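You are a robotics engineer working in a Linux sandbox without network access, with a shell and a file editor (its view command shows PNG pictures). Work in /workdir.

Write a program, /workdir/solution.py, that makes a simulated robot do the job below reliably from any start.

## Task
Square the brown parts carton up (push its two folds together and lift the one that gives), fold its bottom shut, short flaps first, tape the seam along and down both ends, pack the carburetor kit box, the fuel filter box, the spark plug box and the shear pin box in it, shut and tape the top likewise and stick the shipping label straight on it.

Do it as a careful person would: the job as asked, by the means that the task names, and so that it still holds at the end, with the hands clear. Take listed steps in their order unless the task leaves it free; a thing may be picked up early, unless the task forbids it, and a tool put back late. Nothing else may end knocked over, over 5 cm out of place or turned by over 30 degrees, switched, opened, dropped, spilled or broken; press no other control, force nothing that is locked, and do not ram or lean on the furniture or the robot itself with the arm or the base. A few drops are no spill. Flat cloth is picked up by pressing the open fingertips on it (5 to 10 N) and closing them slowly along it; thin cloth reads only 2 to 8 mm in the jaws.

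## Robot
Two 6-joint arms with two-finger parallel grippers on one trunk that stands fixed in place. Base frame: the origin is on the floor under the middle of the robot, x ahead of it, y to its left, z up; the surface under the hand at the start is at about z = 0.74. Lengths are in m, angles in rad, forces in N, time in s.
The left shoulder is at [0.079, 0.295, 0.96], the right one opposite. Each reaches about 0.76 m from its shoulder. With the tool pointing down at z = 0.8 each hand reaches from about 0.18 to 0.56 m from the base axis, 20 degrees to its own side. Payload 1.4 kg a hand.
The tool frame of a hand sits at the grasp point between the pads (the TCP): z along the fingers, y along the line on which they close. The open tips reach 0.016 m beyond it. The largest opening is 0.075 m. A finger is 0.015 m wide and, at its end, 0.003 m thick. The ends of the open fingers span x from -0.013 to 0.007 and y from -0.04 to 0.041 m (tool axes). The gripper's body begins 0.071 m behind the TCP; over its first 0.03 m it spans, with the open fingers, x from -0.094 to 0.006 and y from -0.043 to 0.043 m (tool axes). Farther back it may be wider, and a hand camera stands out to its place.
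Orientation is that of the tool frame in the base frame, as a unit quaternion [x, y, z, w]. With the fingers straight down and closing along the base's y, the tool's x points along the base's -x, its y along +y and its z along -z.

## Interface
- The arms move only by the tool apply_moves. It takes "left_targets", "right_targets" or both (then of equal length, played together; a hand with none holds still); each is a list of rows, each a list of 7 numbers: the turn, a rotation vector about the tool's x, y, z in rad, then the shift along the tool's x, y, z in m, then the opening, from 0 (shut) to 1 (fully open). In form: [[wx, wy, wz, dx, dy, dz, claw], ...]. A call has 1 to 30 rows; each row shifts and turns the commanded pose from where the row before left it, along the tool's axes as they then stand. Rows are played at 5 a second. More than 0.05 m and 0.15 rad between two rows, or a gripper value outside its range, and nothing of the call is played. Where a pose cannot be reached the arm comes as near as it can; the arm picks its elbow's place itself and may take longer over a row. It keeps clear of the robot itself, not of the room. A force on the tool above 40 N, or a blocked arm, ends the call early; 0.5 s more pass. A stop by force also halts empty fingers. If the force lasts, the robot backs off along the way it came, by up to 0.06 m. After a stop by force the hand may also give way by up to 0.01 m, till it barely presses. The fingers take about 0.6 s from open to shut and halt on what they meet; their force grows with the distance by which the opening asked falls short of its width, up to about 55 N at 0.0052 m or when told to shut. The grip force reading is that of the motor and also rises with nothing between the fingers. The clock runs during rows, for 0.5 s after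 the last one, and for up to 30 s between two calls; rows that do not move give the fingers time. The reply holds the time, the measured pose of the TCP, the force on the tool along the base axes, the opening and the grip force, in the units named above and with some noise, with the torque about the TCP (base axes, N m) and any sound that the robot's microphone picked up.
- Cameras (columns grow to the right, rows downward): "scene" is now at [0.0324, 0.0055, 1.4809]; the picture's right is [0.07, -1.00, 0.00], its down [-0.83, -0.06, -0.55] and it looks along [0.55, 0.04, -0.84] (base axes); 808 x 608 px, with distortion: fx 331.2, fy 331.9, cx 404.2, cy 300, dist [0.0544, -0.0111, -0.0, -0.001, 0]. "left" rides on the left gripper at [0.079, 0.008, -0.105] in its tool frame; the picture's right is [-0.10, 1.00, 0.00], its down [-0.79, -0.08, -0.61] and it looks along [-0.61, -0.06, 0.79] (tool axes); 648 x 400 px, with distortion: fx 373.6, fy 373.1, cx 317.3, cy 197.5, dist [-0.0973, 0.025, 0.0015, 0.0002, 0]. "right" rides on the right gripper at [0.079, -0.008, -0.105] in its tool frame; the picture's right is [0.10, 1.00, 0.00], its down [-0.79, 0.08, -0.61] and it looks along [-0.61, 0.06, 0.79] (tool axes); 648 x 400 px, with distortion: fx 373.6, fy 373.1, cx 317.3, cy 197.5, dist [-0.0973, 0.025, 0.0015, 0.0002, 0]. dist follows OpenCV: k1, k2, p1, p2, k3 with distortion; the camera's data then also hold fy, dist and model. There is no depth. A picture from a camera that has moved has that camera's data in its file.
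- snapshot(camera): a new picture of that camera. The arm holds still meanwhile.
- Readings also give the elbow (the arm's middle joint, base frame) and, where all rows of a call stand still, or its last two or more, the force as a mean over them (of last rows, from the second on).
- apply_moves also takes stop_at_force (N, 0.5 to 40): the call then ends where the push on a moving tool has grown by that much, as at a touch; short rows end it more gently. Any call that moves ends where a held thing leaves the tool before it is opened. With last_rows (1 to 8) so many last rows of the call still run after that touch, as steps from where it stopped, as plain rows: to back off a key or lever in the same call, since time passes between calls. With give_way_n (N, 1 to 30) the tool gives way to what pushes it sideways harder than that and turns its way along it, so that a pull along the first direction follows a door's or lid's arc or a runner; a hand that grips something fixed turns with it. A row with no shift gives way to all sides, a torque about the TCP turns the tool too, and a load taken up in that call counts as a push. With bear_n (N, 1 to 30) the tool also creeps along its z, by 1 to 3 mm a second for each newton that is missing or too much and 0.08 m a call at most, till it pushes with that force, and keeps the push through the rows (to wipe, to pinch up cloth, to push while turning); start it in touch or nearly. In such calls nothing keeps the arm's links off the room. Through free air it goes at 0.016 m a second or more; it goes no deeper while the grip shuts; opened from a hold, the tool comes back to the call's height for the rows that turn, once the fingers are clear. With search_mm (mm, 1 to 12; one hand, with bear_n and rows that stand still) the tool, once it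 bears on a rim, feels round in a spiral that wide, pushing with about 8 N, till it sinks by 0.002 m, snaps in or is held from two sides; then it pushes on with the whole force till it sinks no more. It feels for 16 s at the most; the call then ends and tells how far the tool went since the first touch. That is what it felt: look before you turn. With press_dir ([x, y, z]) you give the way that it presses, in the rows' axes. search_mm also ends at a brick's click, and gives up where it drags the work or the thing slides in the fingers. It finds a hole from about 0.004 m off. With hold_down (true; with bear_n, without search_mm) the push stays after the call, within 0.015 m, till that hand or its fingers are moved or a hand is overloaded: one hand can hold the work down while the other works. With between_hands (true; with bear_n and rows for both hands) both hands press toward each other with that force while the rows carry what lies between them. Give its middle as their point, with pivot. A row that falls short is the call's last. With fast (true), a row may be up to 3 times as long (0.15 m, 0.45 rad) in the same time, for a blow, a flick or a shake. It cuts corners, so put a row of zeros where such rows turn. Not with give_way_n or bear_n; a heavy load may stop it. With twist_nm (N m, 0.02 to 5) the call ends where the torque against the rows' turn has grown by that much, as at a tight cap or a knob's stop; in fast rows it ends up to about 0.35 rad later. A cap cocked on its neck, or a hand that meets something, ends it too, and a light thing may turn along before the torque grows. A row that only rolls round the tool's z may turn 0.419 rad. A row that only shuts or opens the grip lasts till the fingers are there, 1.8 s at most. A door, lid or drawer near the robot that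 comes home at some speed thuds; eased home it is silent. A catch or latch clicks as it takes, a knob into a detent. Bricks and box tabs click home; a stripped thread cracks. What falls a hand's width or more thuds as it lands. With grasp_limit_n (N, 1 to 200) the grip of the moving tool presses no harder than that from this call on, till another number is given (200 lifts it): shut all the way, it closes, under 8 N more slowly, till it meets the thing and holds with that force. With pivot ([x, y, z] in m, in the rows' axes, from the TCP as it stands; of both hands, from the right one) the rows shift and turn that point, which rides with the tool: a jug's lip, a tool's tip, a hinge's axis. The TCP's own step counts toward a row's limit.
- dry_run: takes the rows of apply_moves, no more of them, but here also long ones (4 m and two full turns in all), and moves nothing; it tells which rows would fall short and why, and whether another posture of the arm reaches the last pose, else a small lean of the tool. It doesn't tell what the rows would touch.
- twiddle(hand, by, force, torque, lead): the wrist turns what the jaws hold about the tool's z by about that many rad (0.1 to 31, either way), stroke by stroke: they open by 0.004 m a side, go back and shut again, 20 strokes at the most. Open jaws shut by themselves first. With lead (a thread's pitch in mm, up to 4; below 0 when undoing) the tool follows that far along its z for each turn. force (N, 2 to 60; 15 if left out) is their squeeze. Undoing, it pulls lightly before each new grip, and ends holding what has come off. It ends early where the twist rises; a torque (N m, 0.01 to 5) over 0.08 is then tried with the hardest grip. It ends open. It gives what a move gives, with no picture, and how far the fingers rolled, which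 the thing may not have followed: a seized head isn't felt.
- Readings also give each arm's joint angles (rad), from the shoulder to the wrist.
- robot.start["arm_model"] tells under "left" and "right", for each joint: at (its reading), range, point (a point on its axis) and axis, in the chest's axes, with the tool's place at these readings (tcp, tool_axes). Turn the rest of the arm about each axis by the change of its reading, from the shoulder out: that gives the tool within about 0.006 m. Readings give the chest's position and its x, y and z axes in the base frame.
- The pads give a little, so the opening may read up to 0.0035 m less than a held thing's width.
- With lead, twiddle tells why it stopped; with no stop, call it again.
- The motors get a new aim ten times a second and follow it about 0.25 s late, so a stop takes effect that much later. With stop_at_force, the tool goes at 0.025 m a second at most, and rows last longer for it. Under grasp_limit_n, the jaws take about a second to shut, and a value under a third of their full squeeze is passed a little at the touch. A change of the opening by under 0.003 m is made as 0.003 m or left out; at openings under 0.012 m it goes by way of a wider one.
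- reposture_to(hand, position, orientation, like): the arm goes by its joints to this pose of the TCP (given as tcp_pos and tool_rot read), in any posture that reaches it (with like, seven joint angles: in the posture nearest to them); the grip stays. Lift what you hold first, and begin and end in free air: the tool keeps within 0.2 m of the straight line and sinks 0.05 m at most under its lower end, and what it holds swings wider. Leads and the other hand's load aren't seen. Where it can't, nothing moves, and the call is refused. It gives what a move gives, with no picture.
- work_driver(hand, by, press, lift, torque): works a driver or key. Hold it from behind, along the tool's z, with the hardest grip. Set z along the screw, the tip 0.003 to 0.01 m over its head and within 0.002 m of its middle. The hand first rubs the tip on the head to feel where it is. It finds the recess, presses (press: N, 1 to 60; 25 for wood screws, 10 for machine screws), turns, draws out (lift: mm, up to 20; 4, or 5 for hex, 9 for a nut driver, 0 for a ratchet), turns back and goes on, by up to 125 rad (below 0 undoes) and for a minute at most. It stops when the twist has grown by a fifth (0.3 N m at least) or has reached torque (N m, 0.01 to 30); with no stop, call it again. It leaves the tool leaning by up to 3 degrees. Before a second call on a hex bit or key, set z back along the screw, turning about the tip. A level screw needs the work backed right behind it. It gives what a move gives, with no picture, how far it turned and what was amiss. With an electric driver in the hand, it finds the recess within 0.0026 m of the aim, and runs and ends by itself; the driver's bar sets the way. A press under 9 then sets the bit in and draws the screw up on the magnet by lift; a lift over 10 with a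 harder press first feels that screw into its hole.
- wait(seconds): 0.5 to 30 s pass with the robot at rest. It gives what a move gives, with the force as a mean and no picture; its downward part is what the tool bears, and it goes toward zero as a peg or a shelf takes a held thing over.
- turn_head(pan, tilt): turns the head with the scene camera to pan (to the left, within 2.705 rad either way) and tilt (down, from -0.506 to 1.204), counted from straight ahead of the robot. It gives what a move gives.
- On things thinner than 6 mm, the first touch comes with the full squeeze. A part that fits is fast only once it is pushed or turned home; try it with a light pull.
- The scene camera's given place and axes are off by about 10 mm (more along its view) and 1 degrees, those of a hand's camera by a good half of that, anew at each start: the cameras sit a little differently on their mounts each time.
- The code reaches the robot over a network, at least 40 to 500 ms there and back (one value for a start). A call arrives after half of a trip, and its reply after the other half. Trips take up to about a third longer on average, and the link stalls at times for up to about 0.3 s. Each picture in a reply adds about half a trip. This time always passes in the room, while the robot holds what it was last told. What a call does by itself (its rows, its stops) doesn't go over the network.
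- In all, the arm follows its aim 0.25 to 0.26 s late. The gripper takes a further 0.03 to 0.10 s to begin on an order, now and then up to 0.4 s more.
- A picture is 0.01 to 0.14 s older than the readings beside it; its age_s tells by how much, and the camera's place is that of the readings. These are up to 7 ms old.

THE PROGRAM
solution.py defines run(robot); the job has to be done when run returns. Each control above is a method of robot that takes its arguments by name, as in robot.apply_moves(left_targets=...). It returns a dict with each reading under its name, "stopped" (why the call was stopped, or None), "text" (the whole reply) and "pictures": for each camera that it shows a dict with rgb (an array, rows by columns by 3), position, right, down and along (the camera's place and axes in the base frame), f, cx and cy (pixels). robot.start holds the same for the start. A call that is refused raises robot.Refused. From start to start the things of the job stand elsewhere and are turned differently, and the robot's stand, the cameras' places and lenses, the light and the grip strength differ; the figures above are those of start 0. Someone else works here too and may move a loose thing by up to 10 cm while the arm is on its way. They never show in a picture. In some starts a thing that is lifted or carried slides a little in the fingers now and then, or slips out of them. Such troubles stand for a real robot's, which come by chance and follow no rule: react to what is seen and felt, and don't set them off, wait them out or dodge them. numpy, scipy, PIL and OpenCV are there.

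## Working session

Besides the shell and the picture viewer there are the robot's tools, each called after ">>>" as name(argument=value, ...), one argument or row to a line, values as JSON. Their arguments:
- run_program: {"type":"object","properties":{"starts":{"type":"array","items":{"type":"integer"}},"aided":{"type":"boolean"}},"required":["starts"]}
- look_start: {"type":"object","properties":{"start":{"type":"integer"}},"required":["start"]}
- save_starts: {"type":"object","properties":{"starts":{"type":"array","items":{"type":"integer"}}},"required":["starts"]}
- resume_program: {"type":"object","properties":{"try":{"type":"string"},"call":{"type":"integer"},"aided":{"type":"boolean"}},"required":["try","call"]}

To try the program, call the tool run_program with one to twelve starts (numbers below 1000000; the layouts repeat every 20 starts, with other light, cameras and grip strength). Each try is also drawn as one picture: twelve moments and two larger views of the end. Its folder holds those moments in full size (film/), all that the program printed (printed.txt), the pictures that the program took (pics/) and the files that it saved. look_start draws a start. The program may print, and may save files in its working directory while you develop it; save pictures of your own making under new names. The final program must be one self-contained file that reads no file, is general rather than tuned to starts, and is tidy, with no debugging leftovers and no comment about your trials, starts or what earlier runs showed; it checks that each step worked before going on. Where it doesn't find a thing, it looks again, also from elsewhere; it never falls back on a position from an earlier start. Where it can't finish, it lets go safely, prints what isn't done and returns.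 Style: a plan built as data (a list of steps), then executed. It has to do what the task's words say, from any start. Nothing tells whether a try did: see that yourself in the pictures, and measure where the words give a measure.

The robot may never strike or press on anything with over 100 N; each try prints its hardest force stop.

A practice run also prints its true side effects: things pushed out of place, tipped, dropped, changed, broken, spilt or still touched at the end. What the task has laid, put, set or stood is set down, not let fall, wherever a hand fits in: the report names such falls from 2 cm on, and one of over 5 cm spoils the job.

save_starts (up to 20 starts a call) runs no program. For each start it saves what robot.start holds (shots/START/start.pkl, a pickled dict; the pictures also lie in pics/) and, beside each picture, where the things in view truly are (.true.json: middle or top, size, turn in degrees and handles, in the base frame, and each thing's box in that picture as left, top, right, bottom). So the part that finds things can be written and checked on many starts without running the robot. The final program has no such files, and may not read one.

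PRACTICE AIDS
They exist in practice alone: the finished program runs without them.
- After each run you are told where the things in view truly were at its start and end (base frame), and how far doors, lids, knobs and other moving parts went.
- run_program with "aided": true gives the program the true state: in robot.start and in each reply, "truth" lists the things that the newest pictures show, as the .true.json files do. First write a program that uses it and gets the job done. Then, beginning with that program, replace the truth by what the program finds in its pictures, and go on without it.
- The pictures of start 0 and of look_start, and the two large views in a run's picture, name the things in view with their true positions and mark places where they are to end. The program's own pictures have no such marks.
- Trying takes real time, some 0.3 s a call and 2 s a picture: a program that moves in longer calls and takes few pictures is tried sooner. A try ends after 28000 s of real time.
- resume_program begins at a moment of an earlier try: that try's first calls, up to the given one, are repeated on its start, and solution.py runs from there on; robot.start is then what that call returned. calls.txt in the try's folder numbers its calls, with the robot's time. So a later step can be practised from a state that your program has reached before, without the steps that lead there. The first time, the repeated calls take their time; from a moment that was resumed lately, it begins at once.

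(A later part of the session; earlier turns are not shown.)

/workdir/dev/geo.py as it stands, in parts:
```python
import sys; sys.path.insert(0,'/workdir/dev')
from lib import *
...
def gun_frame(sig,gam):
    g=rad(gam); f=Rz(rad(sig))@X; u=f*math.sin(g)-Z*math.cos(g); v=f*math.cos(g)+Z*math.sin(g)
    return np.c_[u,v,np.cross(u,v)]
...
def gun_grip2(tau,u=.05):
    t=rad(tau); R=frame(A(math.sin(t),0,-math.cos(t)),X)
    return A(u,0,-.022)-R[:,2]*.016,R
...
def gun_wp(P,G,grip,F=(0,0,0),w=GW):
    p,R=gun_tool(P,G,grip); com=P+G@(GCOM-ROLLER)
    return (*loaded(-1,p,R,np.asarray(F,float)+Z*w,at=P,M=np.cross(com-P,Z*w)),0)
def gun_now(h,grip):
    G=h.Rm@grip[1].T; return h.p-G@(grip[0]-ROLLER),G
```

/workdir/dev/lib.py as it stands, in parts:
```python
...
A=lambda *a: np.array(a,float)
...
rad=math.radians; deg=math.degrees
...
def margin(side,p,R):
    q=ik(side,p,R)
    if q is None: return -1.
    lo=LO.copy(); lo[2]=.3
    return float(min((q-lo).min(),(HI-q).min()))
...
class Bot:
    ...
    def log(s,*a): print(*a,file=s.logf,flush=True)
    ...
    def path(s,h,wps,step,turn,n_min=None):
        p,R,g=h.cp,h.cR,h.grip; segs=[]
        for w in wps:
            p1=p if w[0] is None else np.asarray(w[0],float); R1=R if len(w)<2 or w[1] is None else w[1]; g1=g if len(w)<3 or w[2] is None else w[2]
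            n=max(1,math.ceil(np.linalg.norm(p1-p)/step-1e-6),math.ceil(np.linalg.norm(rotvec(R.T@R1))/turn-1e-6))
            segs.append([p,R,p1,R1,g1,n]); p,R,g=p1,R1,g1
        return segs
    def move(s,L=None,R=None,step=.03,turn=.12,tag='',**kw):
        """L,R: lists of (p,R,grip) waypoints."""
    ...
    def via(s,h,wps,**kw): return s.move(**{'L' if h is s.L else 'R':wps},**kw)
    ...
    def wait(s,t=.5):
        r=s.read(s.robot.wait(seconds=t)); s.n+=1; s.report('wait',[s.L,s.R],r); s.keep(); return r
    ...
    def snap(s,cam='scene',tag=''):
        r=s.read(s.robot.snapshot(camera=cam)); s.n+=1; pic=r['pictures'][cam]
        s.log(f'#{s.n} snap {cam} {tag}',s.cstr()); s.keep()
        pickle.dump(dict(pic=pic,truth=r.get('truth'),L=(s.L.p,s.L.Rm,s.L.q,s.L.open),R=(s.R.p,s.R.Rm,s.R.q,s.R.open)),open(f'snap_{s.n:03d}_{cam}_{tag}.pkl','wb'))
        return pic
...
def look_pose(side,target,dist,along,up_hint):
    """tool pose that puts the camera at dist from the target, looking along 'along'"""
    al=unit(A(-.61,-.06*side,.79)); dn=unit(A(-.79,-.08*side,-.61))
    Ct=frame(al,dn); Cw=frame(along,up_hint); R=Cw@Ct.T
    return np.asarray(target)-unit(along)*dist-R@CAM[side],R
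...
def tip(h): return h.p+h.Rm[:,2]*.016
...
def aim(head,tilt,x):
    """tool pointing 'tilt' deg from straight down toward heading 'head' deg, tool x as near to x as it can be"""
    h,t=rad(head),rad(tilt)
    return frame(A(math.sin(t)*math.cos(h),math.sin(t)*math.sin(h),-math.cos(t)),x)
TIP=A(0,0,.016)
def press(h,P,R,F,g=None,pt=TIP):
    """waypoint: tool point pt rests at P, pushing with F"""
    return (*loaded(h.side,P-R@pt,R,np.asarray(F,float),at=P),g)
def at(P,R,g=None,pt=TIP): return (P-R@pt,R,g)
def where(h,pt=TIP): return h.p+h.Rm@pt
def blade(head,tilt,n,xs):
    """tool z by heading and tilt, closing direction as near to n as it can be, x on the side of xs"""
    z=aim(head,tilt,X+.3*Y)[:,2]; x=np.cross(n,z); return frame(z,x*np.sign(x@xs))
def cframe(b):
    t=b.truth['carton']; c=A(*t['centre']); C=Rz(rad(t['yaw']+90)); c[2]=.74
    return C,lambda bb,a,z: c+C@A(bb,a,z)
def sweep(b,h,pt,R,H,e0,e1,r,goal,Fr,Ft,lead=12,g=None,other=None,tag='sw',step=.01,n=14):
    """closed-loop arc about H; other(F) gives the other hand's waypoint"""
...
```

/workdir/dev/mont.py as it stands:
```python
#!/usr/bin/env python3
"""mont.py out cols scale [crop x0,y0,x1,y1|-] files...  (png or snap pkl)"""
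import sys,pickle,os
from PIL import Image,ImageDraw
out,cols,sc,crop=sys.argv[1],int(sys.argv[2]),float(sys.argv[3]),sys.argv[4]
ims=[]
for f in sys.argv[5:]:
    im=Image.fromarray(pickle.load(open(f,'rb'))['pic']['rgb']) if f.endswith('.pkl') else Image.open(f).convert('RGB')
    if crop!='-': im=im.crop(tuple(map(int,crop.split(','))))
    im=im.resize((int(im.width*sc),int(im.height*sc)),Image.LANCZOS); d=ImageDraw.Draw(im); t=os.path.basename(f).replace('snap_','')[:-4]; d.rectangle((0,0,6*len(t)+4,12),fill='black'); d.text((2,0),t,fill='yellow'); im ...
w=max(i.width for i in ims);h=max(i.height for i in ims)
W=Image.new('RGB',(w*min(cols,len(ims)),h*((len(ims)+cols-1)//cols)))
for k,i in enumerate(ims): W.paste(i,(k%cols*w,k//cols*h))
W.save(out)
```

View /workdir/pics/a.png

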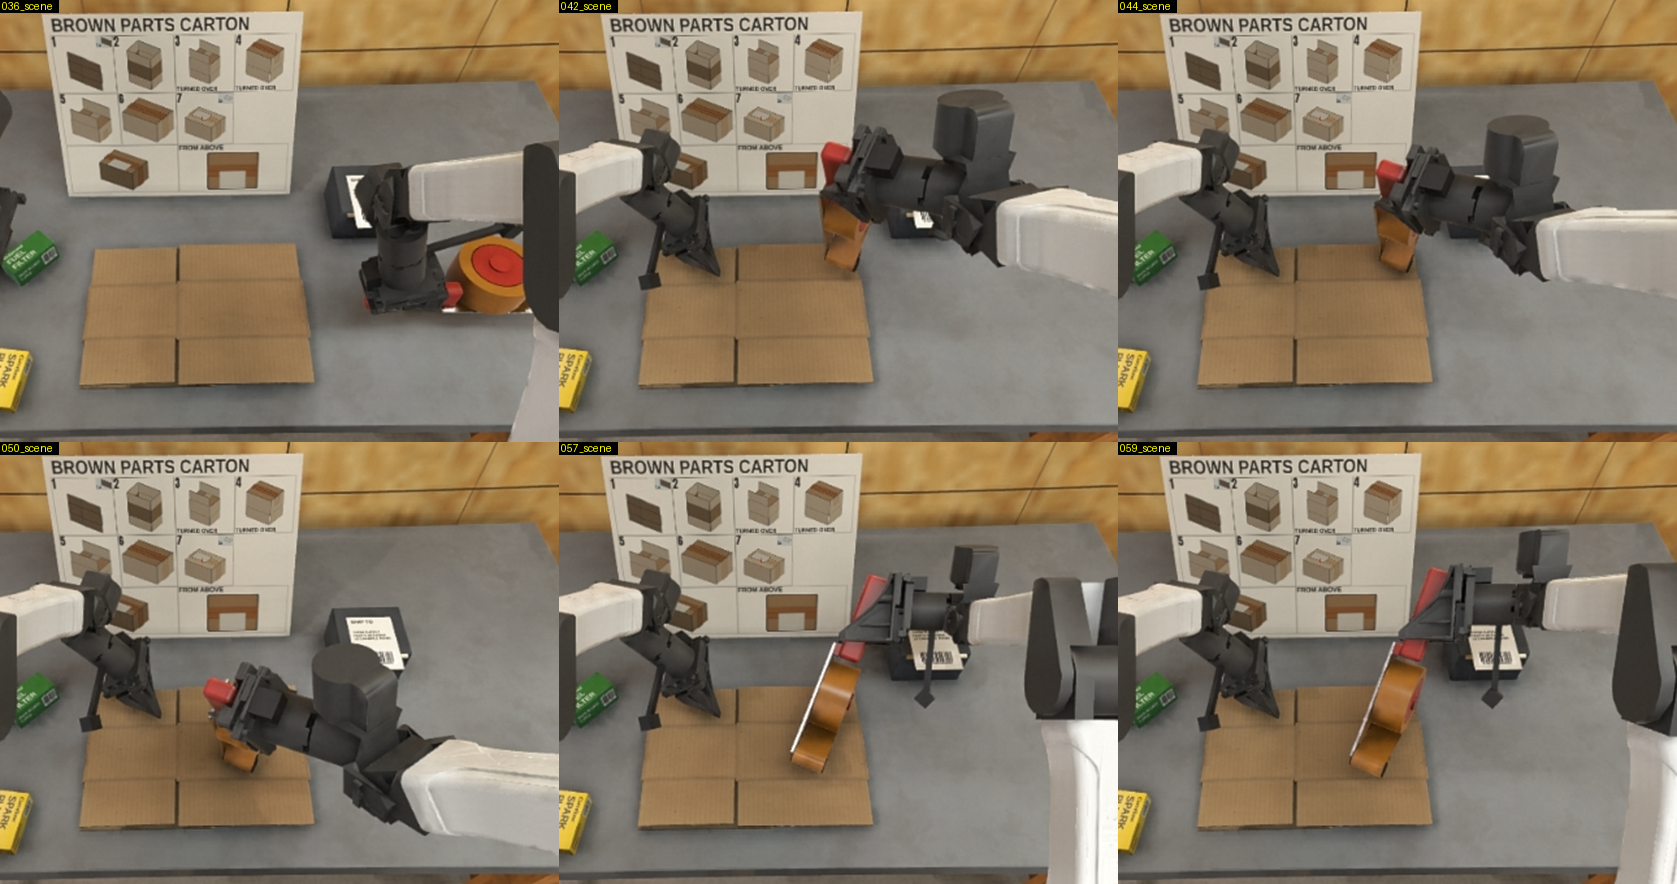

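```bash
cd /workdir; cat > solution.py <<'E'
import sys; sys.path.insert(0,'/workdir/dev')
from geo import *
def run(robot):
    b=Bot(robot); L,R=b.L,b.R
    C,W=cframe(b); g=gun_grip2(20)
    def rep():
        P,G=gun_now(R,g); b.log('    roller',(P*1e3).round(),'u',G[:,0].round(2),'w',G[:,2].round(2))
    f=X; S=W(.02,.03,.036); G=gun_frame(0,25)
    p,Rl=look_pose(1,W(-.02,.03,.02),.22,A(0,-.8,-.6),A(0,0,-1)); b.log(margin(1,p,Rl),p)
    p,Rl=at(W(-.03,.17,.07),aim(-80,50,-X)); 
    b.via(L,[at(tip(L)+Z*.05,L.Rm),(p+Z*.03,Rl,1),(p,Rl,1)])
    P,G0=gun_now(R,g)
    b.via(R,[gun_wp(P+Z*.03,gun_frame(-30,0),g),gun_wp(S+Z*.04,G,g)],tag='up'); rep(); b.snap('left')
    b.via(R,[gun_wp(S,G,g),gun_wp(S,G,g,(0,0,-14))],step=.008,tag='touch'); rep(); b.wait(1); b.snap('left')
    for k in (.03,.06,.09):
        b.via(R,[gun_wp(S-f*k,G,g,A(0,0,-14)-f*2)],step=.01,tag='pull'); rep()
    b.snap('left')
    b.via(R,[gun_wp(S-f*.09+Z*.04,G,g)],step=.01,tag='off'); rep(); b.snap('left')
E
```

```text
(no output)
```

>>> resume_program(
  try="029_start8",
  call=47,
  aided=true,
)

```text
start 8: the program crashed; ended at 76 s after 0 calls; force stops 0; side effects: parcel left top is still touched; parcel gun is still touched; picture: runs/030_start8/film.png
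truly, at the start (base frame, m): brown parts carton middle [0.43, 0.015, 0.742], turned -90.0 degrees; carburetor kit box middle [0.516, 0.378, 0.757], turned -5.0 degrees; brown parts carton inside top [0.383, 0.015, 0.818], turned -90.0 degrees; fuel filter box middle [0.53, 0.284, 0.761], turned -42.0 degrees; spark plug box middle [0.313, 0.286, 0.753], turned 172.0 degrees; shear pin box middle [0.327, 0.404, 0.755], turned -26.0 degrees; shipping label middle [0.6, -0.305, 0.815], turned -90.0 degrees; brown parts carton back bottom flap middle [0.339, -0.135, 0.751], turned to 0.0 degrees (shut 90.0, open 0.0); brown parts carton front bottom flap middle [0.339, 0.015, 0.742], turned to 0.0 degrees (shut 90.0, open 0.0); brown parts carton left bottom flap middle [0.343, 0.045, 0.748], turned to 0.0 degrees (shut 90.0, open 0.0); brown parts carton back wall middle [0.43, -0.135, 0.751], turned to 178.0 degrees (shut 90.0, open 0.0); brown parts carton left wall middle [0.43, 0.045, 0.748], turned to 2.0 degrees (shut 90.0, open 0.0); brown parts carton left top flap middle [0.517, 0.045, 0.748], turned to 0.0 degrees (shut 90.0, open 0.0); brown parts carton back top flap middle [0.521, -0.135, 0.751], turned to 0.0 degrees (shut 90.0, open 0.0); brown parts carton front top flap middle [0.521, 0.015, 0.742], turned to 0.0 degrees (shut 90.0, open 0.0)
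truly, at the end (base frame, m): brown parts carton middle [0.43, 0.076, 0.742], turned -90.0 degrees; carburetor kit box middle [0.516, 0.378, 0.757], turned -5.0 degrees; brown parts carton inside top [0.383, 0.075, 0.818], turned -90.0 degrees; fuel filter box middle [0.53, 0.284, 0.761], turned -42.0 degrees; spark plug box middle [0.313, 0.286, 0.753], turned 172.0 degrees; shear pin box middle [0.327, 0.404, 0.755], turned -26.0 degrees; shipping label middle [0.6, -0.305, 0.815], turned -90.0 degrees; brown parts carton front top flap middle [0.522, 0.076, 0.742], turned to 0.0 degrees (shut 90.0, open 0.0); brown parts carton left top flap middle [0.518, 0.106, 0.748], turned to 0.4 degrees (shut 90.0, open 0.0); brown parts carton left wall middle [0.43, 0.106, 0.748], turned to 2.0 degrees (shut 90.0, open 0.0); red tape gun middle [0.504, -0.138, 0.861], turned 150.0 degrees; brown parts carton back top flap middle [0.522, -0.074, 0.751], turned to 0.4 degrees (shut 90.0, open 0.0); brown parts carton back wall middle [0.431, -0.074, 0.751], turned to 178.0 degrees (shut 90.0, open 0.0); brown parts carton left bottom flap middle [0.343, 0.106, 0.748], turned to 0.0 degrees (shut 90.0, open 0.0); brown parts carton front bottom flap middle [0.339, 0.075, 0.742], turned to 0.0 degrees (shut 90.0, open 0.0); brown parts carton back bottom flap middle [0.339, -0.074, 0.751], turned to 0.1 degrees (shut 90.0, open 0.0)
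truly, parts that move: brown parts carton back bottom flap turns from 90 (shut) to 0 (open) degrees: 0 at the start, 0 to 0.1 on the way, 0.1 at the end; brown parts carton front bottom flap turns from 90 (shut) to 0 (open) degrees: 0 at the start, 0 to 0 on the way, 0 at the end; brown parts carton left bottom flap turns from 90 (shut) to 0 (open) degrees: 0 at the start, 0 to 0 on the way, 0 at the end; brown parts carton back wall turns from 90 (shut) to 0 (open) degrees: 178 at the start, 178 to 178 on the way, 178 at the end; brown parts carton left wall turns from 90 (shut) to 0 (open) degrees: 2 at the start, 2 to 2 on the way, 2 at the end; brown parts carton left top flap turns from 90 (shut) to 0 (open) degrees: 0 at the start, 0 to 0.4 on the way, 0.4 at the end; brown parts carton back top flap turns from 90 (shut) to 0 (open) degrees: 0 at the start, 0 to 0.5 on the way, 0.4 at the end; brown parts carton front top flap turns from 90 (shut) to 0 (open) degrees: 0 at the start, 0 to 0.1 on the way, 0 at the end
Traceback (most recent call last):
  File "solution.py", line 10, in run
    p,Rl=at(W(-.03,.17,.07),aim(-80,50,-X));
    ^^^^
ValueError: too many values to unpack (expected 2)
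```

```bash
cd /workdir; d=$(dev/last); cat $d/log.txt; cat $d/calls.txt | cut -c1-80 | tail -2; python dev/mont.py pics/a.png 2 1.2 - $(ls $d/pics/*left.png | tail -4)
```

```text
resumed /workdir/runs/029_start8/state.pkl 76.5 75.8 0.0022
-0.5099120783342852 [0.4102 0.1757 0.8143]
46 75.8 s apply_moves
47 75.8 s snapshotls: cannot access '/workdir/runs/030_start8/pics/*left.png': No such file or directory
Traceback (most recent call last):
  File "/workdir/dev/mont.py", line 11, in <module>
    w=max(i.width for i in ims);h=max(i.height for i in ims)
ValueError: max() iterable argument is empty
```

View /workdir/pics/a.png

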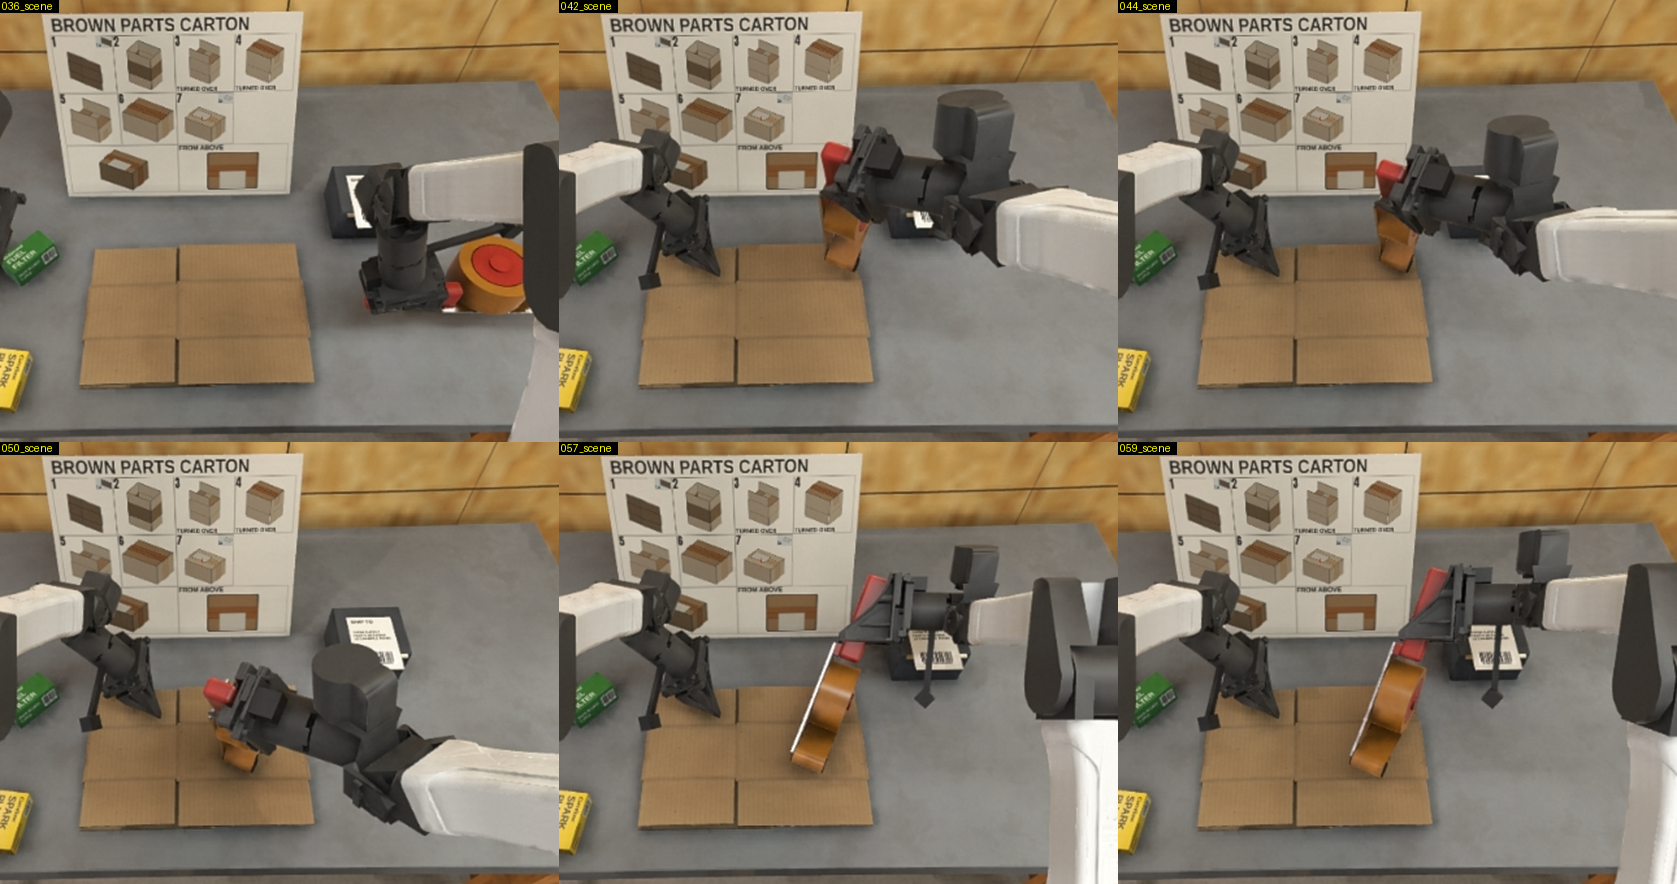

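```bash
cd /workdir; sed -i 's/p,Rl=at(W(-.03,.17,.07),aim(-80,50,-X)); /p,Rl,_=at(W(-.02,.15,.08),aim(-85,45,-X))/' solution.py; python -m py_compile solution.py
```

```text
(no output)
```

>>> resume_program(
  try="029_start8",
  call=47,
  aided=true,
)

```text
start 8: the program ran to its end; ended at 103 s after 12 calls; force stops 0; side effects: parcel gun is still touched; picture: runs/031_start8/film.png
truly, at the start (base frame, m): brown parts carton middle [0.43, 0.015, 0.742], turned -90.0 degrees; carburetor kit box middle [0.516, 0.378, 0.757], turned -5.0 degrees; brown parts carton inside top [0.383, 0.015, 0.818], turned -90.0 degrees; fuel filter box middle [0.53, 0.284, 0.761], turned -42.0 degrees; spark plug box middle [0.313, 0.286, 0.753], turned 172.0 degrees; shear pin box middle [0.327, 0.404, 0.755], turned -26.0 degrees; shipping label middle [0.6, -0.305, 0.815], turned -90.0 degrees; brown parts carton back bottom flap middle [0.339, -0.135, 0.751], turned to 0.0 degrees (shut 90.0, open 0.0); brown parts carton front bottom flap middle [0.339, 0.015, 0.742], turned to 0.0 degrees (shut 90.0, open 0.0); brown parts carton left bottom flap middle [0.343, 0.045, 0.748], turned to 0.0 degrees (shut 90.0, open 0.0); brown parts carton back wall middle [0.43, -0.135, 0.751], turned to 178.0 degrees (shut 90.0, open 0.0); brown parts carton left wall middle [0.43, 0.045, 0.748], turned to 2.0 degrees (shut 90.0, open 0.0); brown parts carton left top flap middle [0.517, 0.045, 0.748], turned to 0.0 degrees (shut 90.0, open 0.0); brown parts carton back top flap middle [0.521, -0.135, 0.751], turned to 0.0 degrees (shut 90.0, open 0.0); brown parts carton front top flap middle [0.521, 0.015, 0.742], turned to 0.0 degrees (shut 90.0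, open 0.0)
truly, at the end (base frame, m): brown parts carton middle [0.419, 0.08, 0.742], turned -87.0 degrees; carburetor kit box middle [0.516, 0.378, 0.757], turned -5.0 degrees; brown parts carton inside top [0.372, 0.077, 0.818], turned -87.0 degrees; fuel filter box middle [0.53, 0.284, 0.761], turned -42.0 degrees; spark plug box middle [0.313, 0.286, 0.753], turned 172.0 degrees; shear pin box middle [0.327, 0.404, 0.755], turned -26.0 degrees; shipping label middle [0.6, -0.305, 0.815], turned -90.0 degrees; red tape gun middle [0.358, 0.095, 0.937], turned -4.0 degrees; brown parts carton left wall middle [0.418, 0.11, 0.748], turned to 2.0 degrees (shut 90.0, open 0.0); brown parts carton left top flap middle [0.505, 0.114, 0.748], turned to 0.3 degrees (shut 90.0, open 0.0); brown parts carton left bottom flap middle [0.331, 0.106, 0.748], turned to 0.0 degrees (shut 90.0, open 0.0); brown parts carton front top flap middle [0.51, 0.084, 0.742], turned to 0.0 degrees (shut 90.0, open 0.0); brown parts carton front bottom flap middle [0.328, 0.075, 0.742], turned to 0.0 degrees (shut 90.0, open 0.0); brown parts carton back bottom flap middle [0.335, -0.074, 0.751], turned to 0.1 degrees (shut 90.0, open 0.0); brown parts carton back wall middle [0.426, -0.07, 0.751], turned to 178.0 degrees (shut 90.0, open 0.0); brown parts carton back top flap middle [0.517, -0.066, 0.751], turned to 0.4 degrees (shut 90.0, open 0.0)
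truly, parts that move: brown parts carton back bottom flap turns from 90 (shut) to 0 (open) degrees: 0 at the start, 0 to 0.1 on the way, 0.1 at the end; brown parts carton front bottom flap turns from 90 (shut) to 0 (open) degrees: 0 at the start, 0 to 0 on the way, 0 at the end; brown parts carton left bottom flap turns from 90 (shut) to 0 (open) degrees: 0 at the start, 0 to 0 on the way, 0 at the end; brown parts carton back wall turns from 90 (shut) to 0 (open) degrees: 178 at the start, 178 to 178 on the way, 178 at the end; brown parts carton left wall turns from 90 (shut) to 0 (open) degrees: 2 at the start, 2 to 2 on the way, 2 at the end; brown parts carton left top flap turns from 90 (shut) to 0 (open) degrees: 0 at the start, 0 to 0.4 on the way, 0.3 at the end; brown parts carton back top flap turns from 90 (shut) to 0 (open) degrees: 0 at the start, 0 to 0.4 on the way, 0.4 at the end; brown parts carton front top flap turns from 90 (shut) to 0 (open) degrees: 0 at the start, 0 to 0 on the way, 0 at the end
```

```bash
cd /workdir; d=$(dev/last); cat $d/log.txt; cat $d/calls.txt | cut -c1-80 | tail -2; python dev/mont.py pics/a.png 2 1 - $(ls $d/pics/*left.png | tail -4)
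```

```text
resumed /workdir/runs/029_start8/state.pkl 76.5 75.8 0.0022
-0.514887447960406 [0.4112 0.1757 0.8143]
#1  L 414,240,833 e4,2,2 F0,1,3 o75   | lw2.0
#2 up R 405,111,1006 e-10,-11,-39 F-6,-5,-5 o22   | lw2.0
    roller [451. 107. 824.] u [ 0.43  0.01 -0.9 ] w [-0.01 -1.   -0.01]
#3 snap left  C[419,80,742]y-87t0 lw2.0
#4 touch R 401,110,957 e32,31,87 F-2,-3,10 o22   | C[419,80,742]y-87t0 lw2.0
    roller [442. 100. 773.] u [ 0.4  -0.01 -0.92] w [ 0.01 -1.    0.01]
#5 wait L 412,239,832 e2,2,0 F0,-1,2 o75 R 402,110,957 e32,31,87 F-2,-2,11 o22   | C[419,80,742]y-87t0 lw2.0
#6 snap left  C[419,80,742]y-87t0 lw2.0
#7 pull R 376,115,960 e54,40,98 F0,0,2 o22 stopped in row 5 (right hand): the arm was blocked; the commanded pose is now the measured  | C[419,80,742]y-87t0 lw2.0
    roller [423. 109. 778.] u [ 0.44  0.01 -0.9 ] w [ 0.02 -1.    0.  ]
#8 pull R 344,114,960 e51,42,96 F0,0,2 o22 stopped in row 14 (right hand): the arm was blocked; the commanded pose is now the measure  | C[419,80,742]y-87t0 lw2.0
    roller [390. 107. 778.] u [ 0.43  0.   -0.9 ] w [ 0.02 -1.    0.  ]
#9 pull R 314,115,961 e48,45,96 F0,-1,1 o22 stopped in row 14 (right hand): the arm was blocked; the commanded pose is now the measure  | C[419,80,742]y-87t0 lw2.0
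    roller [359. 109. 778.] u [ 0.43  0.01 -0.9 ] w [ 0.03 -1.   -0.  ]
#10 snap left  C[419,80,742]y-87t0 lw2.0
#11 off R 315,113,990 e-10,-10,-55 F0,0,-7 o22   | C[419,80,742]y-87t0 lw2.0
    roller [354. 104. 806.] u [ 0.4  -0.01 -0.92] w [-0.   -1.    0.01]
#12 snap left  C[419,80,742]y-87t0 lw2.0
58 102.6 s apply_moves
59 102.7 s snapshot
```

View /workdir/pics/a.png

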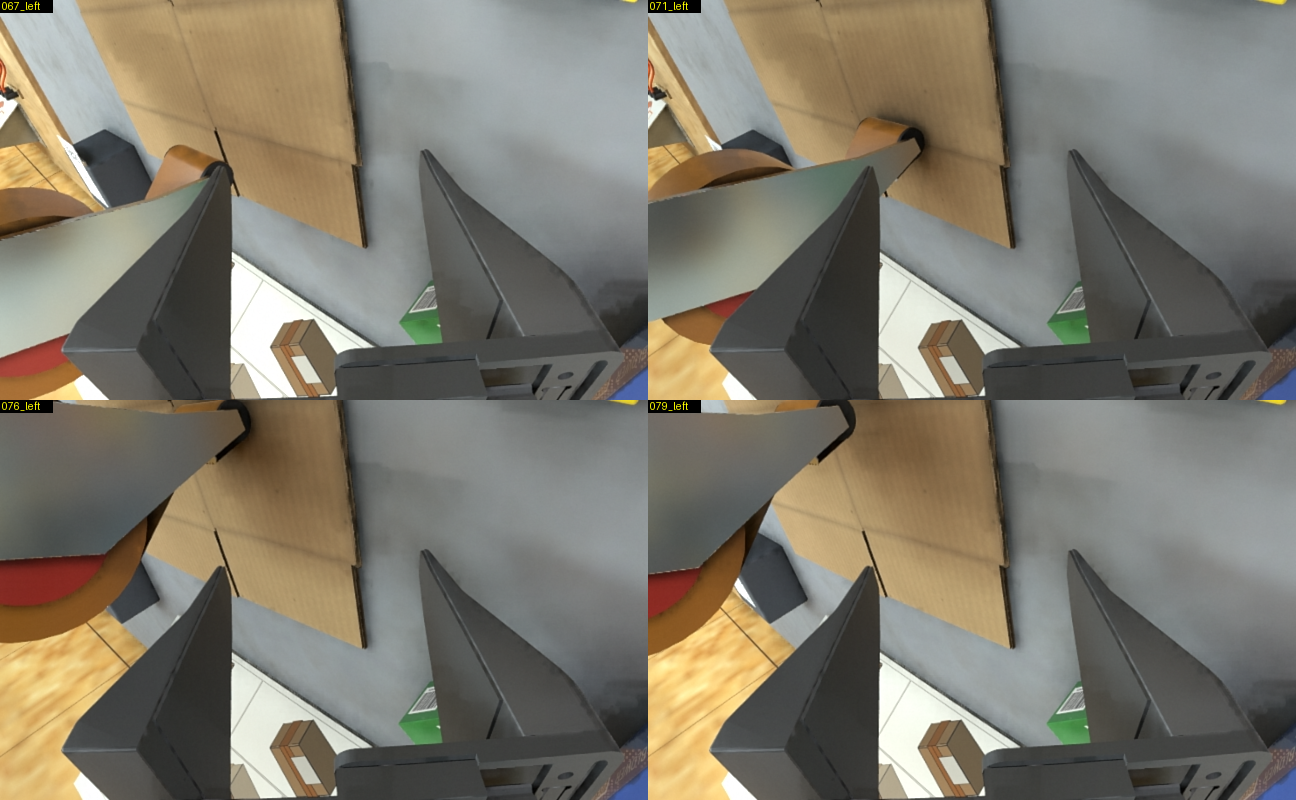

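```bash
cd /workdir
cat > solution.py <<'E'
import sys; sys.path.insert(0,'/workdir/dev')
from geo import *
def run(robot):
    b=Bot(robot); L,R=b.L,b.R
    C,W=cframe(b); PL=tip(L); RL=L.Rm
    RP=C@blade(15,45,X+.4*Z,-Y); Q=W(-.112,-.215,0)
    b.via(R,[at(W(-.14,-.22,.12),RP,0),at(W(-.128,-.215,.03),RP,0)],tag='pin')
    b.via(R,[at(Q+Z*.015,RP),at(Q,RP),press(R,Q+Z*.004,RP,(0,0,-15))],step=.01,tag='pin'); b.snap('right')
    PR=tip(R); RL2=C@blade(-90,40,A(0,-.87,.5),-X); pl=A(0,-.0375*np.sign(RL2[:,1]@A(0,-.87,.5)),.016); bl=-.02
    b.via(L,[at(PL+Z*.01,RL),at(PL+A(0,.05,.08),RL),at(W(bl,.135,.06),RL2,1,pl),at(W(bl,.135,.03),RL2,1,pl)],tag='over')
    b.via(L,[at(W(bl,.135,-.012),RL2,1,pl),at(W(bl,.135,-.010),RL2,1,pl)],step=.01,tag='down')
    z0=where(L,pl)[2]-.74
    b.via(L,[at(W(bl,.11,z0-.005),RL2,1,pl),press(L,W(bl,.11,z0),RL2,C@A(0,-6,-3),1,pl)],step=.006,tag='slide')
    a1=(C.T@(where(L,pl)-W(0,0,0)))[1]; b.log(z0,a1); H=W(bl,a1-.21,z0)
    hold=lambda F:press(R,PR,RP,A(-.6*F[0],-.6*F[1],-15))
    sweep(b,L,pl,RL2,H,C[:,1],Z,.21,60,4,2,lead=15,g=1,other=hold,n=14)
    b.move(L=[at(W(.02,-.03,.13),RL2,1,pl),at(W(.03,-.075,.115),RL2,0)],R=[hold(A(0,-1,0))],step=.01,tag='lower'); b.snap('scene')
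    H=W(.03,-.105,.004)
    for goal in (120,145,165):
        sweep(b,L,TIP,RL2,H,C[:,1],Z,.115,goal,0,3,lead=15,g=0,other=lambda F:hold(F*.7),n=5); b.snap('scene')
        a=rad(goal)
        b.move(L=[at(H+C@A(0,.115*math.cos(k),.115*math.sin(k)),RL2,0) for k in np.linspace(a-.2,.8,6)],R=[hold(A(0,0,0))],step=.015,tag='back'); b.snap('scene')
E
python -m py_compile solution.py
```

```text
(no output)
```

>>> resume_program(
  try="026_start8",
  call=20,
  aided=true,
)

```text
start 8: the program ran to its end; ended at 72 s after 46 calls; force stops 0; side effects: parcel is still touched; parcel left is still touched; parcel right bottom is still touched; picture: runs/032_start8/film.png
truly, at the start (base frame, m): brown parts carton middle [0.43, 0.015, 0.742], turned -90.0 degrees; carburetor kit box middle [0.516, 0.378, 0.757], turned -5.0 degrees; brown parts carton inside top [0.383, 0.015, 0.818], turned -90.0 degrees; fuel filter box middle [0.53, 0.284, 0.761], turned -42.0 degrees; spark plug box middle [0.313, 0.286, 0.753], turned 172.0 degrees; shear pin box middle [0.327, 0.404, 0.755], turned -26.0 degrees; shipping label middle [0.6, -0.305, 0.815], turned -90.0 degrees; brown parts carton back bottom flap middle [0.339, -0.135, 0.751], turned to 0.0 degrees (shut 90.0, open 0.0); brown parts carton front bottom flap middle [0.339, 0.015, 0.742], turned to 0.0 degrees (shut 90.0, open 0.0); brown parts carton left bottom flap middle [0.343, 0.045, 0.748], turned to 0.0 degrees (shut 90.0, open 0.0); brown parts carton back wall middle [0.43, -0.135, 0.751], turned to 178.0 degrees (shut 90.0, open 0.0); brown parts carton left wall middle [0.43, 0.045, 0.748], turned to 2.0 degrees (shut 90.0, open 0.0); brown parts carton left top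 flap middle [0.517, 0.045, 0.748], turned to 0.0 degrees (shut 90.0, open 0.0); brown parts carton back top flap middle [0.521, -0.135, 0.751], turned to 0.0 degrees (shut 90.0, open 0.0); brown parts carton front top flap middle [0.521, 0.015, 0.742], turned to 0.0 degrees (shut 90.0, open 0.0)
truly, at the end (base frame, m): brown parts carton middle [0.444, 0.029, 0.765], turned -90.0 degrees; carburetor kit box middle [0.516, 0.378, 0.757], turned -5.0 degrees; brown parts carton inside top [0.393, 0.021, 0.839], turned -90.0 degrees; fuel filter box middle [0.53, 0.284, 0.761], turned -42.0 degrees; spark plug box middle [0.313, 0.286, 0.753], turned 172.0 degrees; shear pin box middle [0.327, 0.404, 0.755], turned -26.0 degrees; shipping label middle [0.6, -0.305, 0.815], turned -90.0 degrees; brown parts carton right bottom flap middle [0.357, -0.15, 0.747], turned to 2.7 degrees (shut 90.0, open 0.0); brown parts carton left wall middle [0.443, 0.058, 0.775], turned to 2.1 degrees (shut 90.0, open 0.0); brown parts carton back bottom flap middle [0.363, -0.124, 0.783], turned to -47.1 degrees (shut 90.0, open 0.0); brown parts carton left bottom flap middle [0.356, 0.058, 0.77], turned to 0.0 degrees (shut 90.0, open 0.0); brown parts carton right wall middle [0.444, -0.151, 0.749], turned to 2.0 degrees (shut 90.0, open 0.0); brown parts carton front bottom flap middle [0.352, 0.029, 0.761], turned to 0.0 degrees (shut 90.0, open 0.0); brown parts carton left top flap middle [0.531, 0.058, 0.779], turned to 0.0 degrees (shut 90.0, open 0.0); brown parts carton back wall middle [0.444, -0.121, 0.759], turned to 178.0 degrees (shut 90.0, open 0.0); brown parts carton front top flap middle [0.535, 0.029, 0.77], turned to 0.0 degrees (shut 90.0, open 0.0)
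truly, parts that move: brown parts carton back bottom flap turns from 90 (shut) to 0 (open) degrees: 0 at the start, -47.3 to 0 on the way, -47.1 at the end; brown parts carton front bottom flap turns from 90 (shut) to 0 (open) degrees: 0 at the start, 0 to 0 on the way, 0 at the end; brown parts carton left bottom flap turns from 90 (shut) to 0 (open) degrees: 0 at the start, 0 to 0 on the way, 0 at the end; brown parts carton back wall turns from 90 (shut) to 0 (open) degrees: 178 at the start, 176.8 to 178 on the way, 178 at the end; brown parts carton left wall turns from 90 (shut) to 0 (open) degrees: 2 at the start, 2 to 3.2 on the way, 2.1 at the end; brown parts carton left top flap turns from 90 (shut) to 0 (open) degrees: 0 at the start, 0 to 0 on the way, 0 at the end; brown parts carton back top flap turns from 90 (shut) to 0 (open) degrees: 0 at the start, 0 to 0 on the way, 0 at the end; brown parts carton front top flap turns from 90 (shut) to 0 (open) degrees: 0 at the start, 0 to 0 on the way, 0 at the end
```

```bash
cd /workdir; d=$(dev/last); grep -v felt $d/log.txt; cat $d/calls.txt | cut -c1-80 | tail -2; python dev/mont.py pics/a.png 3 1.2 250,80,680,420 $(ls $d/pics/*scene.png | tail -6)
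```

```text
resumed /workdir/runs/026_start8/state.pkl 32.1 32.1 0.0003
#1 pin R 303,-156,784 e1,1,2 F-3,0,6 o0   | bbf-47 lw2.0
#2 pin R 320,-155,762 e56,33,50 F-3,2,11 o0  right hand out of reach, approached as far as the arm can: row 10 (row 10: the arm would meet the robot's body; short by 0.003 m and 0.017 rad) | bbf-47 lw2.0
#3 snap right  C[425,70,745]y-86t2 bbf-47 lw2.0 rw2.0
#4 over L 401,185,809 e4,0,3 F1,0,3 o75   | C[425,70,745]y-86t2 bbf-47 lw2.0 rw2.0
#5 down L 400,184,783 e3,-1,16 F-3,0,9 o75   | C[425,70,745]y-86t2 bbf-47 lw2.0 rw2.0
#6 slide L 398,148,786 e2,5,0 F-4,1,2 o75   | C[425,70,745]y-86t2 bbf-47 lw2.0 rw2.0
0.0059419980514037185 0.09688192993826572
#7 sw L 398,148,788 e-3,25,-65 F6,3,-4 o75 R 320,-156,762 e51,17,42 F-4,1,11 o0  right hand out of reach, approached as far as the arm can: row 1 (row 1: the arm would meet the robot's body; short by 0.01 m and 0.052 rad) | C[425,70,746]y-86t2 bbf-47 lw2.2 rw2.2
#8 sw L 398,148,788 e-3,27,-70 F2,3,-3 o75 R 320,-156,762 e51,16,42 F-3,0,12 o0  right hand out of reach, approached as far as the arm can: row 1 (row 1: the arm would meet the robot's body; short by 0.009 m and 0.052 rad) | C[425,70,746]y-86t2 bbf-47 lw2.2 rw2.2
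#9 sw L 398,148,788 e-4,29,-74 F0,2,-2 o75 R 320,-156,762 e50,16,42 F-4,1,11 o0  right hand out of reach, approached as far as the arm can: row 1 (row 1: the arm would meet the robot's body; short by 0.01 m and 0.052 rad) | C[425,70,746]y-86t2 bbf-47 lw2.2 rw2.2
#10 sw L 398,148,788 e-5,31,-77 F0,2,-2 o75 R 320,-156,762 e50,15,42 F-4,1,11 o0  right hand out of reach, approached as far as the arm can: row 1 (row 1: the arm would meet the robot's body; short by 0.01 m and 0.052 rad) | C[425,70,746]y-86t2 bbf-47 lw2.2 rw2.2
#11 sw L 398,148,788 e-5,32,-81 F0,2,-2 o75 R 320,-156,762 e50,15,42 F-3,1,11 o0  right hand out of reach, approached as far as the arm can: row 1 (row 1: the arm would meet the robot's body; short by 0.01 m and 0.035 rad) | C[425,70,746]y-86t2 bbf-47 lw2.3 rw2.3
#12 sw L 398,148,788 e-5,34,-84 F3,3,-2 o75 R 320,-156,762 e50,14,41 F-3,1,10 o0  right hand out of reach, approached as far as the arm can: row 1 (row 1: the arm would meet the robot's body; short by 0.009 m and 0.035 rad) | C[425,70,746]y-86t2 bbf-47 lw2.3 rw2.3
#13 sw L 399,148,789 e-6,36,-87 F2,2,-3 o75 R 320,-156,762 e50,13,41 F-4,1,11 o0  right hand out of reach, approached as far as the arm can: row 1 (row 1: the arm would meet the robot's body; short by 0.009 m and 0.035 rad) | C[425,70,746]y-86t2 bbf-47 lw2.5 rw2.5
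#14 sw L 399,147,789 e-6,37,-92 F3,2,-3 o75 R 320,-156,762 e50,13,41 F-3,1,11 o0  right hand out of reach, approached as far as the arm can: row 1 (row 1: the arm would meet the robot's body; short by 0.009 m and 0.035 rad) | C[425,70,747]y-86t3 bbf-47 lw2.6 rw2.6
#15 sw L 399,147,789 e-6,39,-95 F3,2,-2 o75 R 320,-156,762 e50,12,41 F-3,0,12 o0  right hand out of reach, approached as far as the arm can: row 1 (row 1: the arm would meet the robot's body; short by 0.009 m and 0.035 rad) | C[425,70,747]y-86t3 bbf-47 lw2.6 rw2.6
#16 sw L 399,147,790 e-6,41,-98 F3,3,-2 o75 R 320,-156,762 e50,11,41 F-3,1,11 o0  right hand out of reach, approached as far as the arm can: row 1 (row 1: the arm would meet the robot's body; short by 0.01 m and 0.035 rad) | C[425,70,747]y-86t3 bbf-47 lw2.9 rw2.9
#17 sw L 399,147,790 e-7,42,-103 F-1,2,-2 o75 R 320,-156,762 e49,10,41 F-3,0,11 o0  right hand out of reach, approached as far as the arm can: row 1 (row 1: the arm would meet the robot's body; short by 0.009 m and 0.035 rad) | C[425,70,747]y-86t3 bbf-47 lw2.9 rw2.9
#18 sw L 399,147,791 e-7,44,-106 F1,2,-2 o75 R 320,-156,762 e49,10,41 F-3,0,10 o0  right hand out of reach, approached as far as the arm can: row 1 (row 1: the arm would meet the robot's body; short by 0.009 m and 0.035 rad) | C[425,70,747]y-86t3 bbf-47 lw2.9 rw2.9
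#19 sw L 399,147,791 e-7,46,-110 F0,2,-3 o75 R 320,-156,762 e49,9,41 F-3,1,11 o0  right hand out of reach, approached as far as the arm can: row 1 (row 1: the arm would meet the robot's body; short by 0.009 m and 0.035 rad) | C[425,70,747]y-86t3 bbf-47 lw2.9 rw2.9
#20 sw L 399,147,791 e-7,46,-110 F2,2,-4 o75 R 320,-156,762 e49,9,41 F-3,1,11 o0  right hand out of reach, approached as far as the arm can: row 1 (row 1: the arm would meet the robot's body; short by 0.009 m and 0.035 rad) | C[425,70,747]y-86t3 bbf-47 lw2.9 rw2.9
#21 lower L 403,144,790 e-56,136,-77 F0,4,-2 o75 R 320,-156,762 e54,29,43 F-2,0,11 o0  right hand out of reach, approached as far as the arm can: row 1 (row 1: the arm would meet the robot's body; short by 0.009 m and 0.035 rad) | C[428,68,748]y-87t3 bbf-47 lw3.2 rw3.2
#22 snap scene  C[428,68,748]y-87t3 bbf-47 lw3.2 rw3.2
#23 sw L 416,156,792 e-42,84,-30 F-1,7,2 o20 R 320,-159,764 e55,27,45 F-2,-2,11 o0  right hand out of reach, approached as far as the arm can: row 1 (row 1: the arm would meet the robot's body; short by 0.009 m and 0.035 rad) | C[439,59,764]y-89t6 bbf-47 lw2.1 rbf2.0 rw2.0
#24 sw L 416,156,792 e-43,87,-34 F0,8,1 o20 R 320,-159,764 e55,26,45 F-3,-2,12 o0  right hand out of reach, approached as far as the arm can: row 1 (row 1: the arm would meet the robot's body; short by 0.009 m and 0.035 rad) | C[439,59,764]y-89t6 bbf-47 lw2.1 rbf2.0 rw2.0
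#25 sw L 416,156,792 e-43,90,-39 F0,8,1 o20 R 320,-159,764 e54,25,45 F-3,-2,12 o0  right hand out of reach, approached as far as the arm can: row 1 (row 1: the arm would meet the robot's body; short by 0.009 m and 0.035 rad) | C[439,59,764]y-89t6 bbf-47 lw2.1 rbf1.9 rw2.0
#26 sw L 417,155,794 e-44,92,-43 F3,8,2 o20 R 320,-159,764 e54,24,45 F-3,-1,12 o0  right hand out of reach, approached as far as the arm can: row 1 (row 1: the arm would meet the robot's body; short by 0.01 m and 0.035 rad) | C[440,59,765]y-89t6 bbf-47 lw2.1 rbf2.1 rw2.0
#27 sw L 417,155,794 e-45,96,-49 F1,8,1 o20 R 320,-159,764 e54,23,45 F-3,-1,12 o0  right hand out of reach, approached as far as the arm can: row 1 (row 1: the arm would meet the robot's body; short by 0.01 m and 0.035 rad) | C[440,59,765]y-89t6 bbf-47 lw2.1 rbf2.1 rw2.0
#28 snap scene  C[440,59,765]y-89t6 bbf-47 lw2.1 rbf2.1 rw2.0
#29 back L 417,147,794 e-39,89,-45 F3,11,1 o20 R 321,-165,764 e56,24,46 F-2,-2,12 o0  right hand out of reach, approached as far as the arm can: row 1 (row 1: the arm would meet the robot's body; short by 0.013 m and 0.052 rad) | C[440,51,765]y-89t6 bbf-47 lw2.1 rbf2.0 rw2.0
#30 snap scene  C[440,51,765]y-89t6 bbf-47 lw2.1 rbf2.0 rw2.0
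#31 sw L 417,147,794 e-41,77,-30 F2,10,0 o20 R 321,-165,764 e55,21,45 F-2,-1,12 o0  right hand out of reach, approached as far as the arm can: row 1 (row 1: the arm would meet the robot's body; short by 0.009 m and 0.035 rad) | C[440,51,765]y-89t6 bbf-47 lw2.1 rbf2.0 rw2.0
#32 sw L 417,147,794 e-41,79,-35 F4,10,1 o20 R 321,-165,764 e55,20,45 F-3,-2,12 o0  right hand out of reach, approached as far as the arm can: row 1 (row 1: the arm would meet the robot's body; short by 0.009 m and 0.035 rad) | C[440,51,765]y-89t6 bbf-47 lw2.1 rbf2.0 rw2.0
#33 sw L 417,146,794 e-42,82,-40 F4,11,1 o20 R 321,-165,764 e55,19,45 F-3,-2,12 o0  right hand out of reach, approached as far as the arm can: row 1 (row 1: the arm would meet the robot's body; short by 0.009 m and 0.035 rad) | C[441,51,765]y-89t6 bbf-47 lw2.1 rbf1.9 rw2.0
#34 sw L 417,146,794 e-43,85,-45 F0,10,1 o20 R 321,-165,764 e54,18,45 F-3,-2,12 o0  right hand out of reach, approached as far as the arm can: row 1 (row 1: the arm would meet the robot's body; short by 0.01 m and 0.035 rad) | C[441,51,765]y-89t6 bbf-47 lw2.1 rbf1.9 rw2.0
#35 sw L 417,146,794 e-44,88,-50 F-1,9,2 o20 R 321,-165,764 e54,17,45 F-3,-2,12 o0  right hand out of reach, approached as far as the arm can: row 1 (row 1: the arm would meet the robot's body; short by 0.01 m and 0.035 rad) | C[441,51,765]y-89t6 bbf-47 lw2.1 rbf1.9 rw2.0
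#36 snap scene  C[441,51,765]y-89t6 bbf-47 lw2.1 rbf1.9 rw2.0
#37 back L 418,135,795 e-38,78,-44 F2,12,2 o20 R 321,-172,764 e56,16,46 F-2,-3,12 o0  right hand out of reach, approached as far as the arm can: row 1 (row 1: the arm would meet the robot's body; short by 0.013 m and 0.052 rad) | C[442,40,765]y-89t6 bbf-47 lw2.1 rbf2.2 rw2.0
#38 snap scene  C[442,40,765]y-89t6 bbf-47 lw2.1 rbf2.2 rw2.0
#39 sw L 418,135,795 e-39,66,-31 F3,11,2 o20 R 321,-173,764 e55,13,46 F-2,-3,13 o0  right hand out of reach, approached as far as the arm can: row 1 (row 1: the arm would meet the robot's body; short by 0.009 m and 0.035 rad) | C[442,40,765]y-89t6 bbf-47 lw2.1 rbf2.1 rw2.0
#40 sw L 418,134,795 e-40,68,-36 F2,12,2 o19 R 321,-173,764 e55,12,46 F-2,-3,14 o0  right hand out of reach, approached as far as the arm can: row 1 (row 1: the arm would meet the robot's body; short by 0.009 m and 0.035 rad) | C[442,39,765]y-89t6 bbf-47 lw2.1 rbf2.2 rw2.0
#41 sw L 419,134,795 e-41,71,-41 F3,11,1 o19 R 321,-173,764 e55,11,45 F-1,-3,13 o0  right hand out of reach, approached as far as the arm can: row 1 (row 1: the arm would meet the robot's body; short by 0.009 m and 0.035 rad) | C[442,39,765]y-90t6 bbf-47 lw2.1 rbf2.2 rw2.0
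#42 sw L 419,134,795 e-42,74,-46 F2,12,2 o19 R 321,-173,764 e54,10,45 F-2,-4,12 o0  right hand out of reach, approached as far as the arm can: row 1 (row 1: the arm would meet the robot's body; short by 0.009 m and 0.035 rad) | C[442,39,765]y-90t6 bbf-47 lw2.1 rbf2.2 rw2.0
#43 sw L 419,134,795 e-42,77,-51 F3,12,0 o19 R 321,-173,764 e54,9,45 F-1,-4,13 o0  right hand out of reach, approached as far as the arm can: row 1 (row 1: the arm would meet the robot's body; short by 0.009 m and 0.035 rad) | C[442,39,765]y-90t6 bbf-47 lw2.1 rbf2.2 rw2.0
#44 snap scene  C[442,39,765]y-90t6 bbf-47 lw2.1 rbf2.2 rw2.0
#45 back L 420,123,795 e-36,66,-44 F0,14,3 o19 R 320,-180,764 e55,8,46 F-2,-4,14 o0  right hand out of reach, approached as far as the arm can: row 1 (row 1: the arm would meet the robot's body; short by 0.014 m and 0.07 rad) | C[444,29,765]y-90t7 bbf-47 lw2.1 rbf2.7 rw2.0
#46 snap scene  C[444,29,765]y-90t7 bbf-47 lw2.1 rbf2.7 rw2.0
65 71.8 s apply_moves
66 71.8 s snapshot
```

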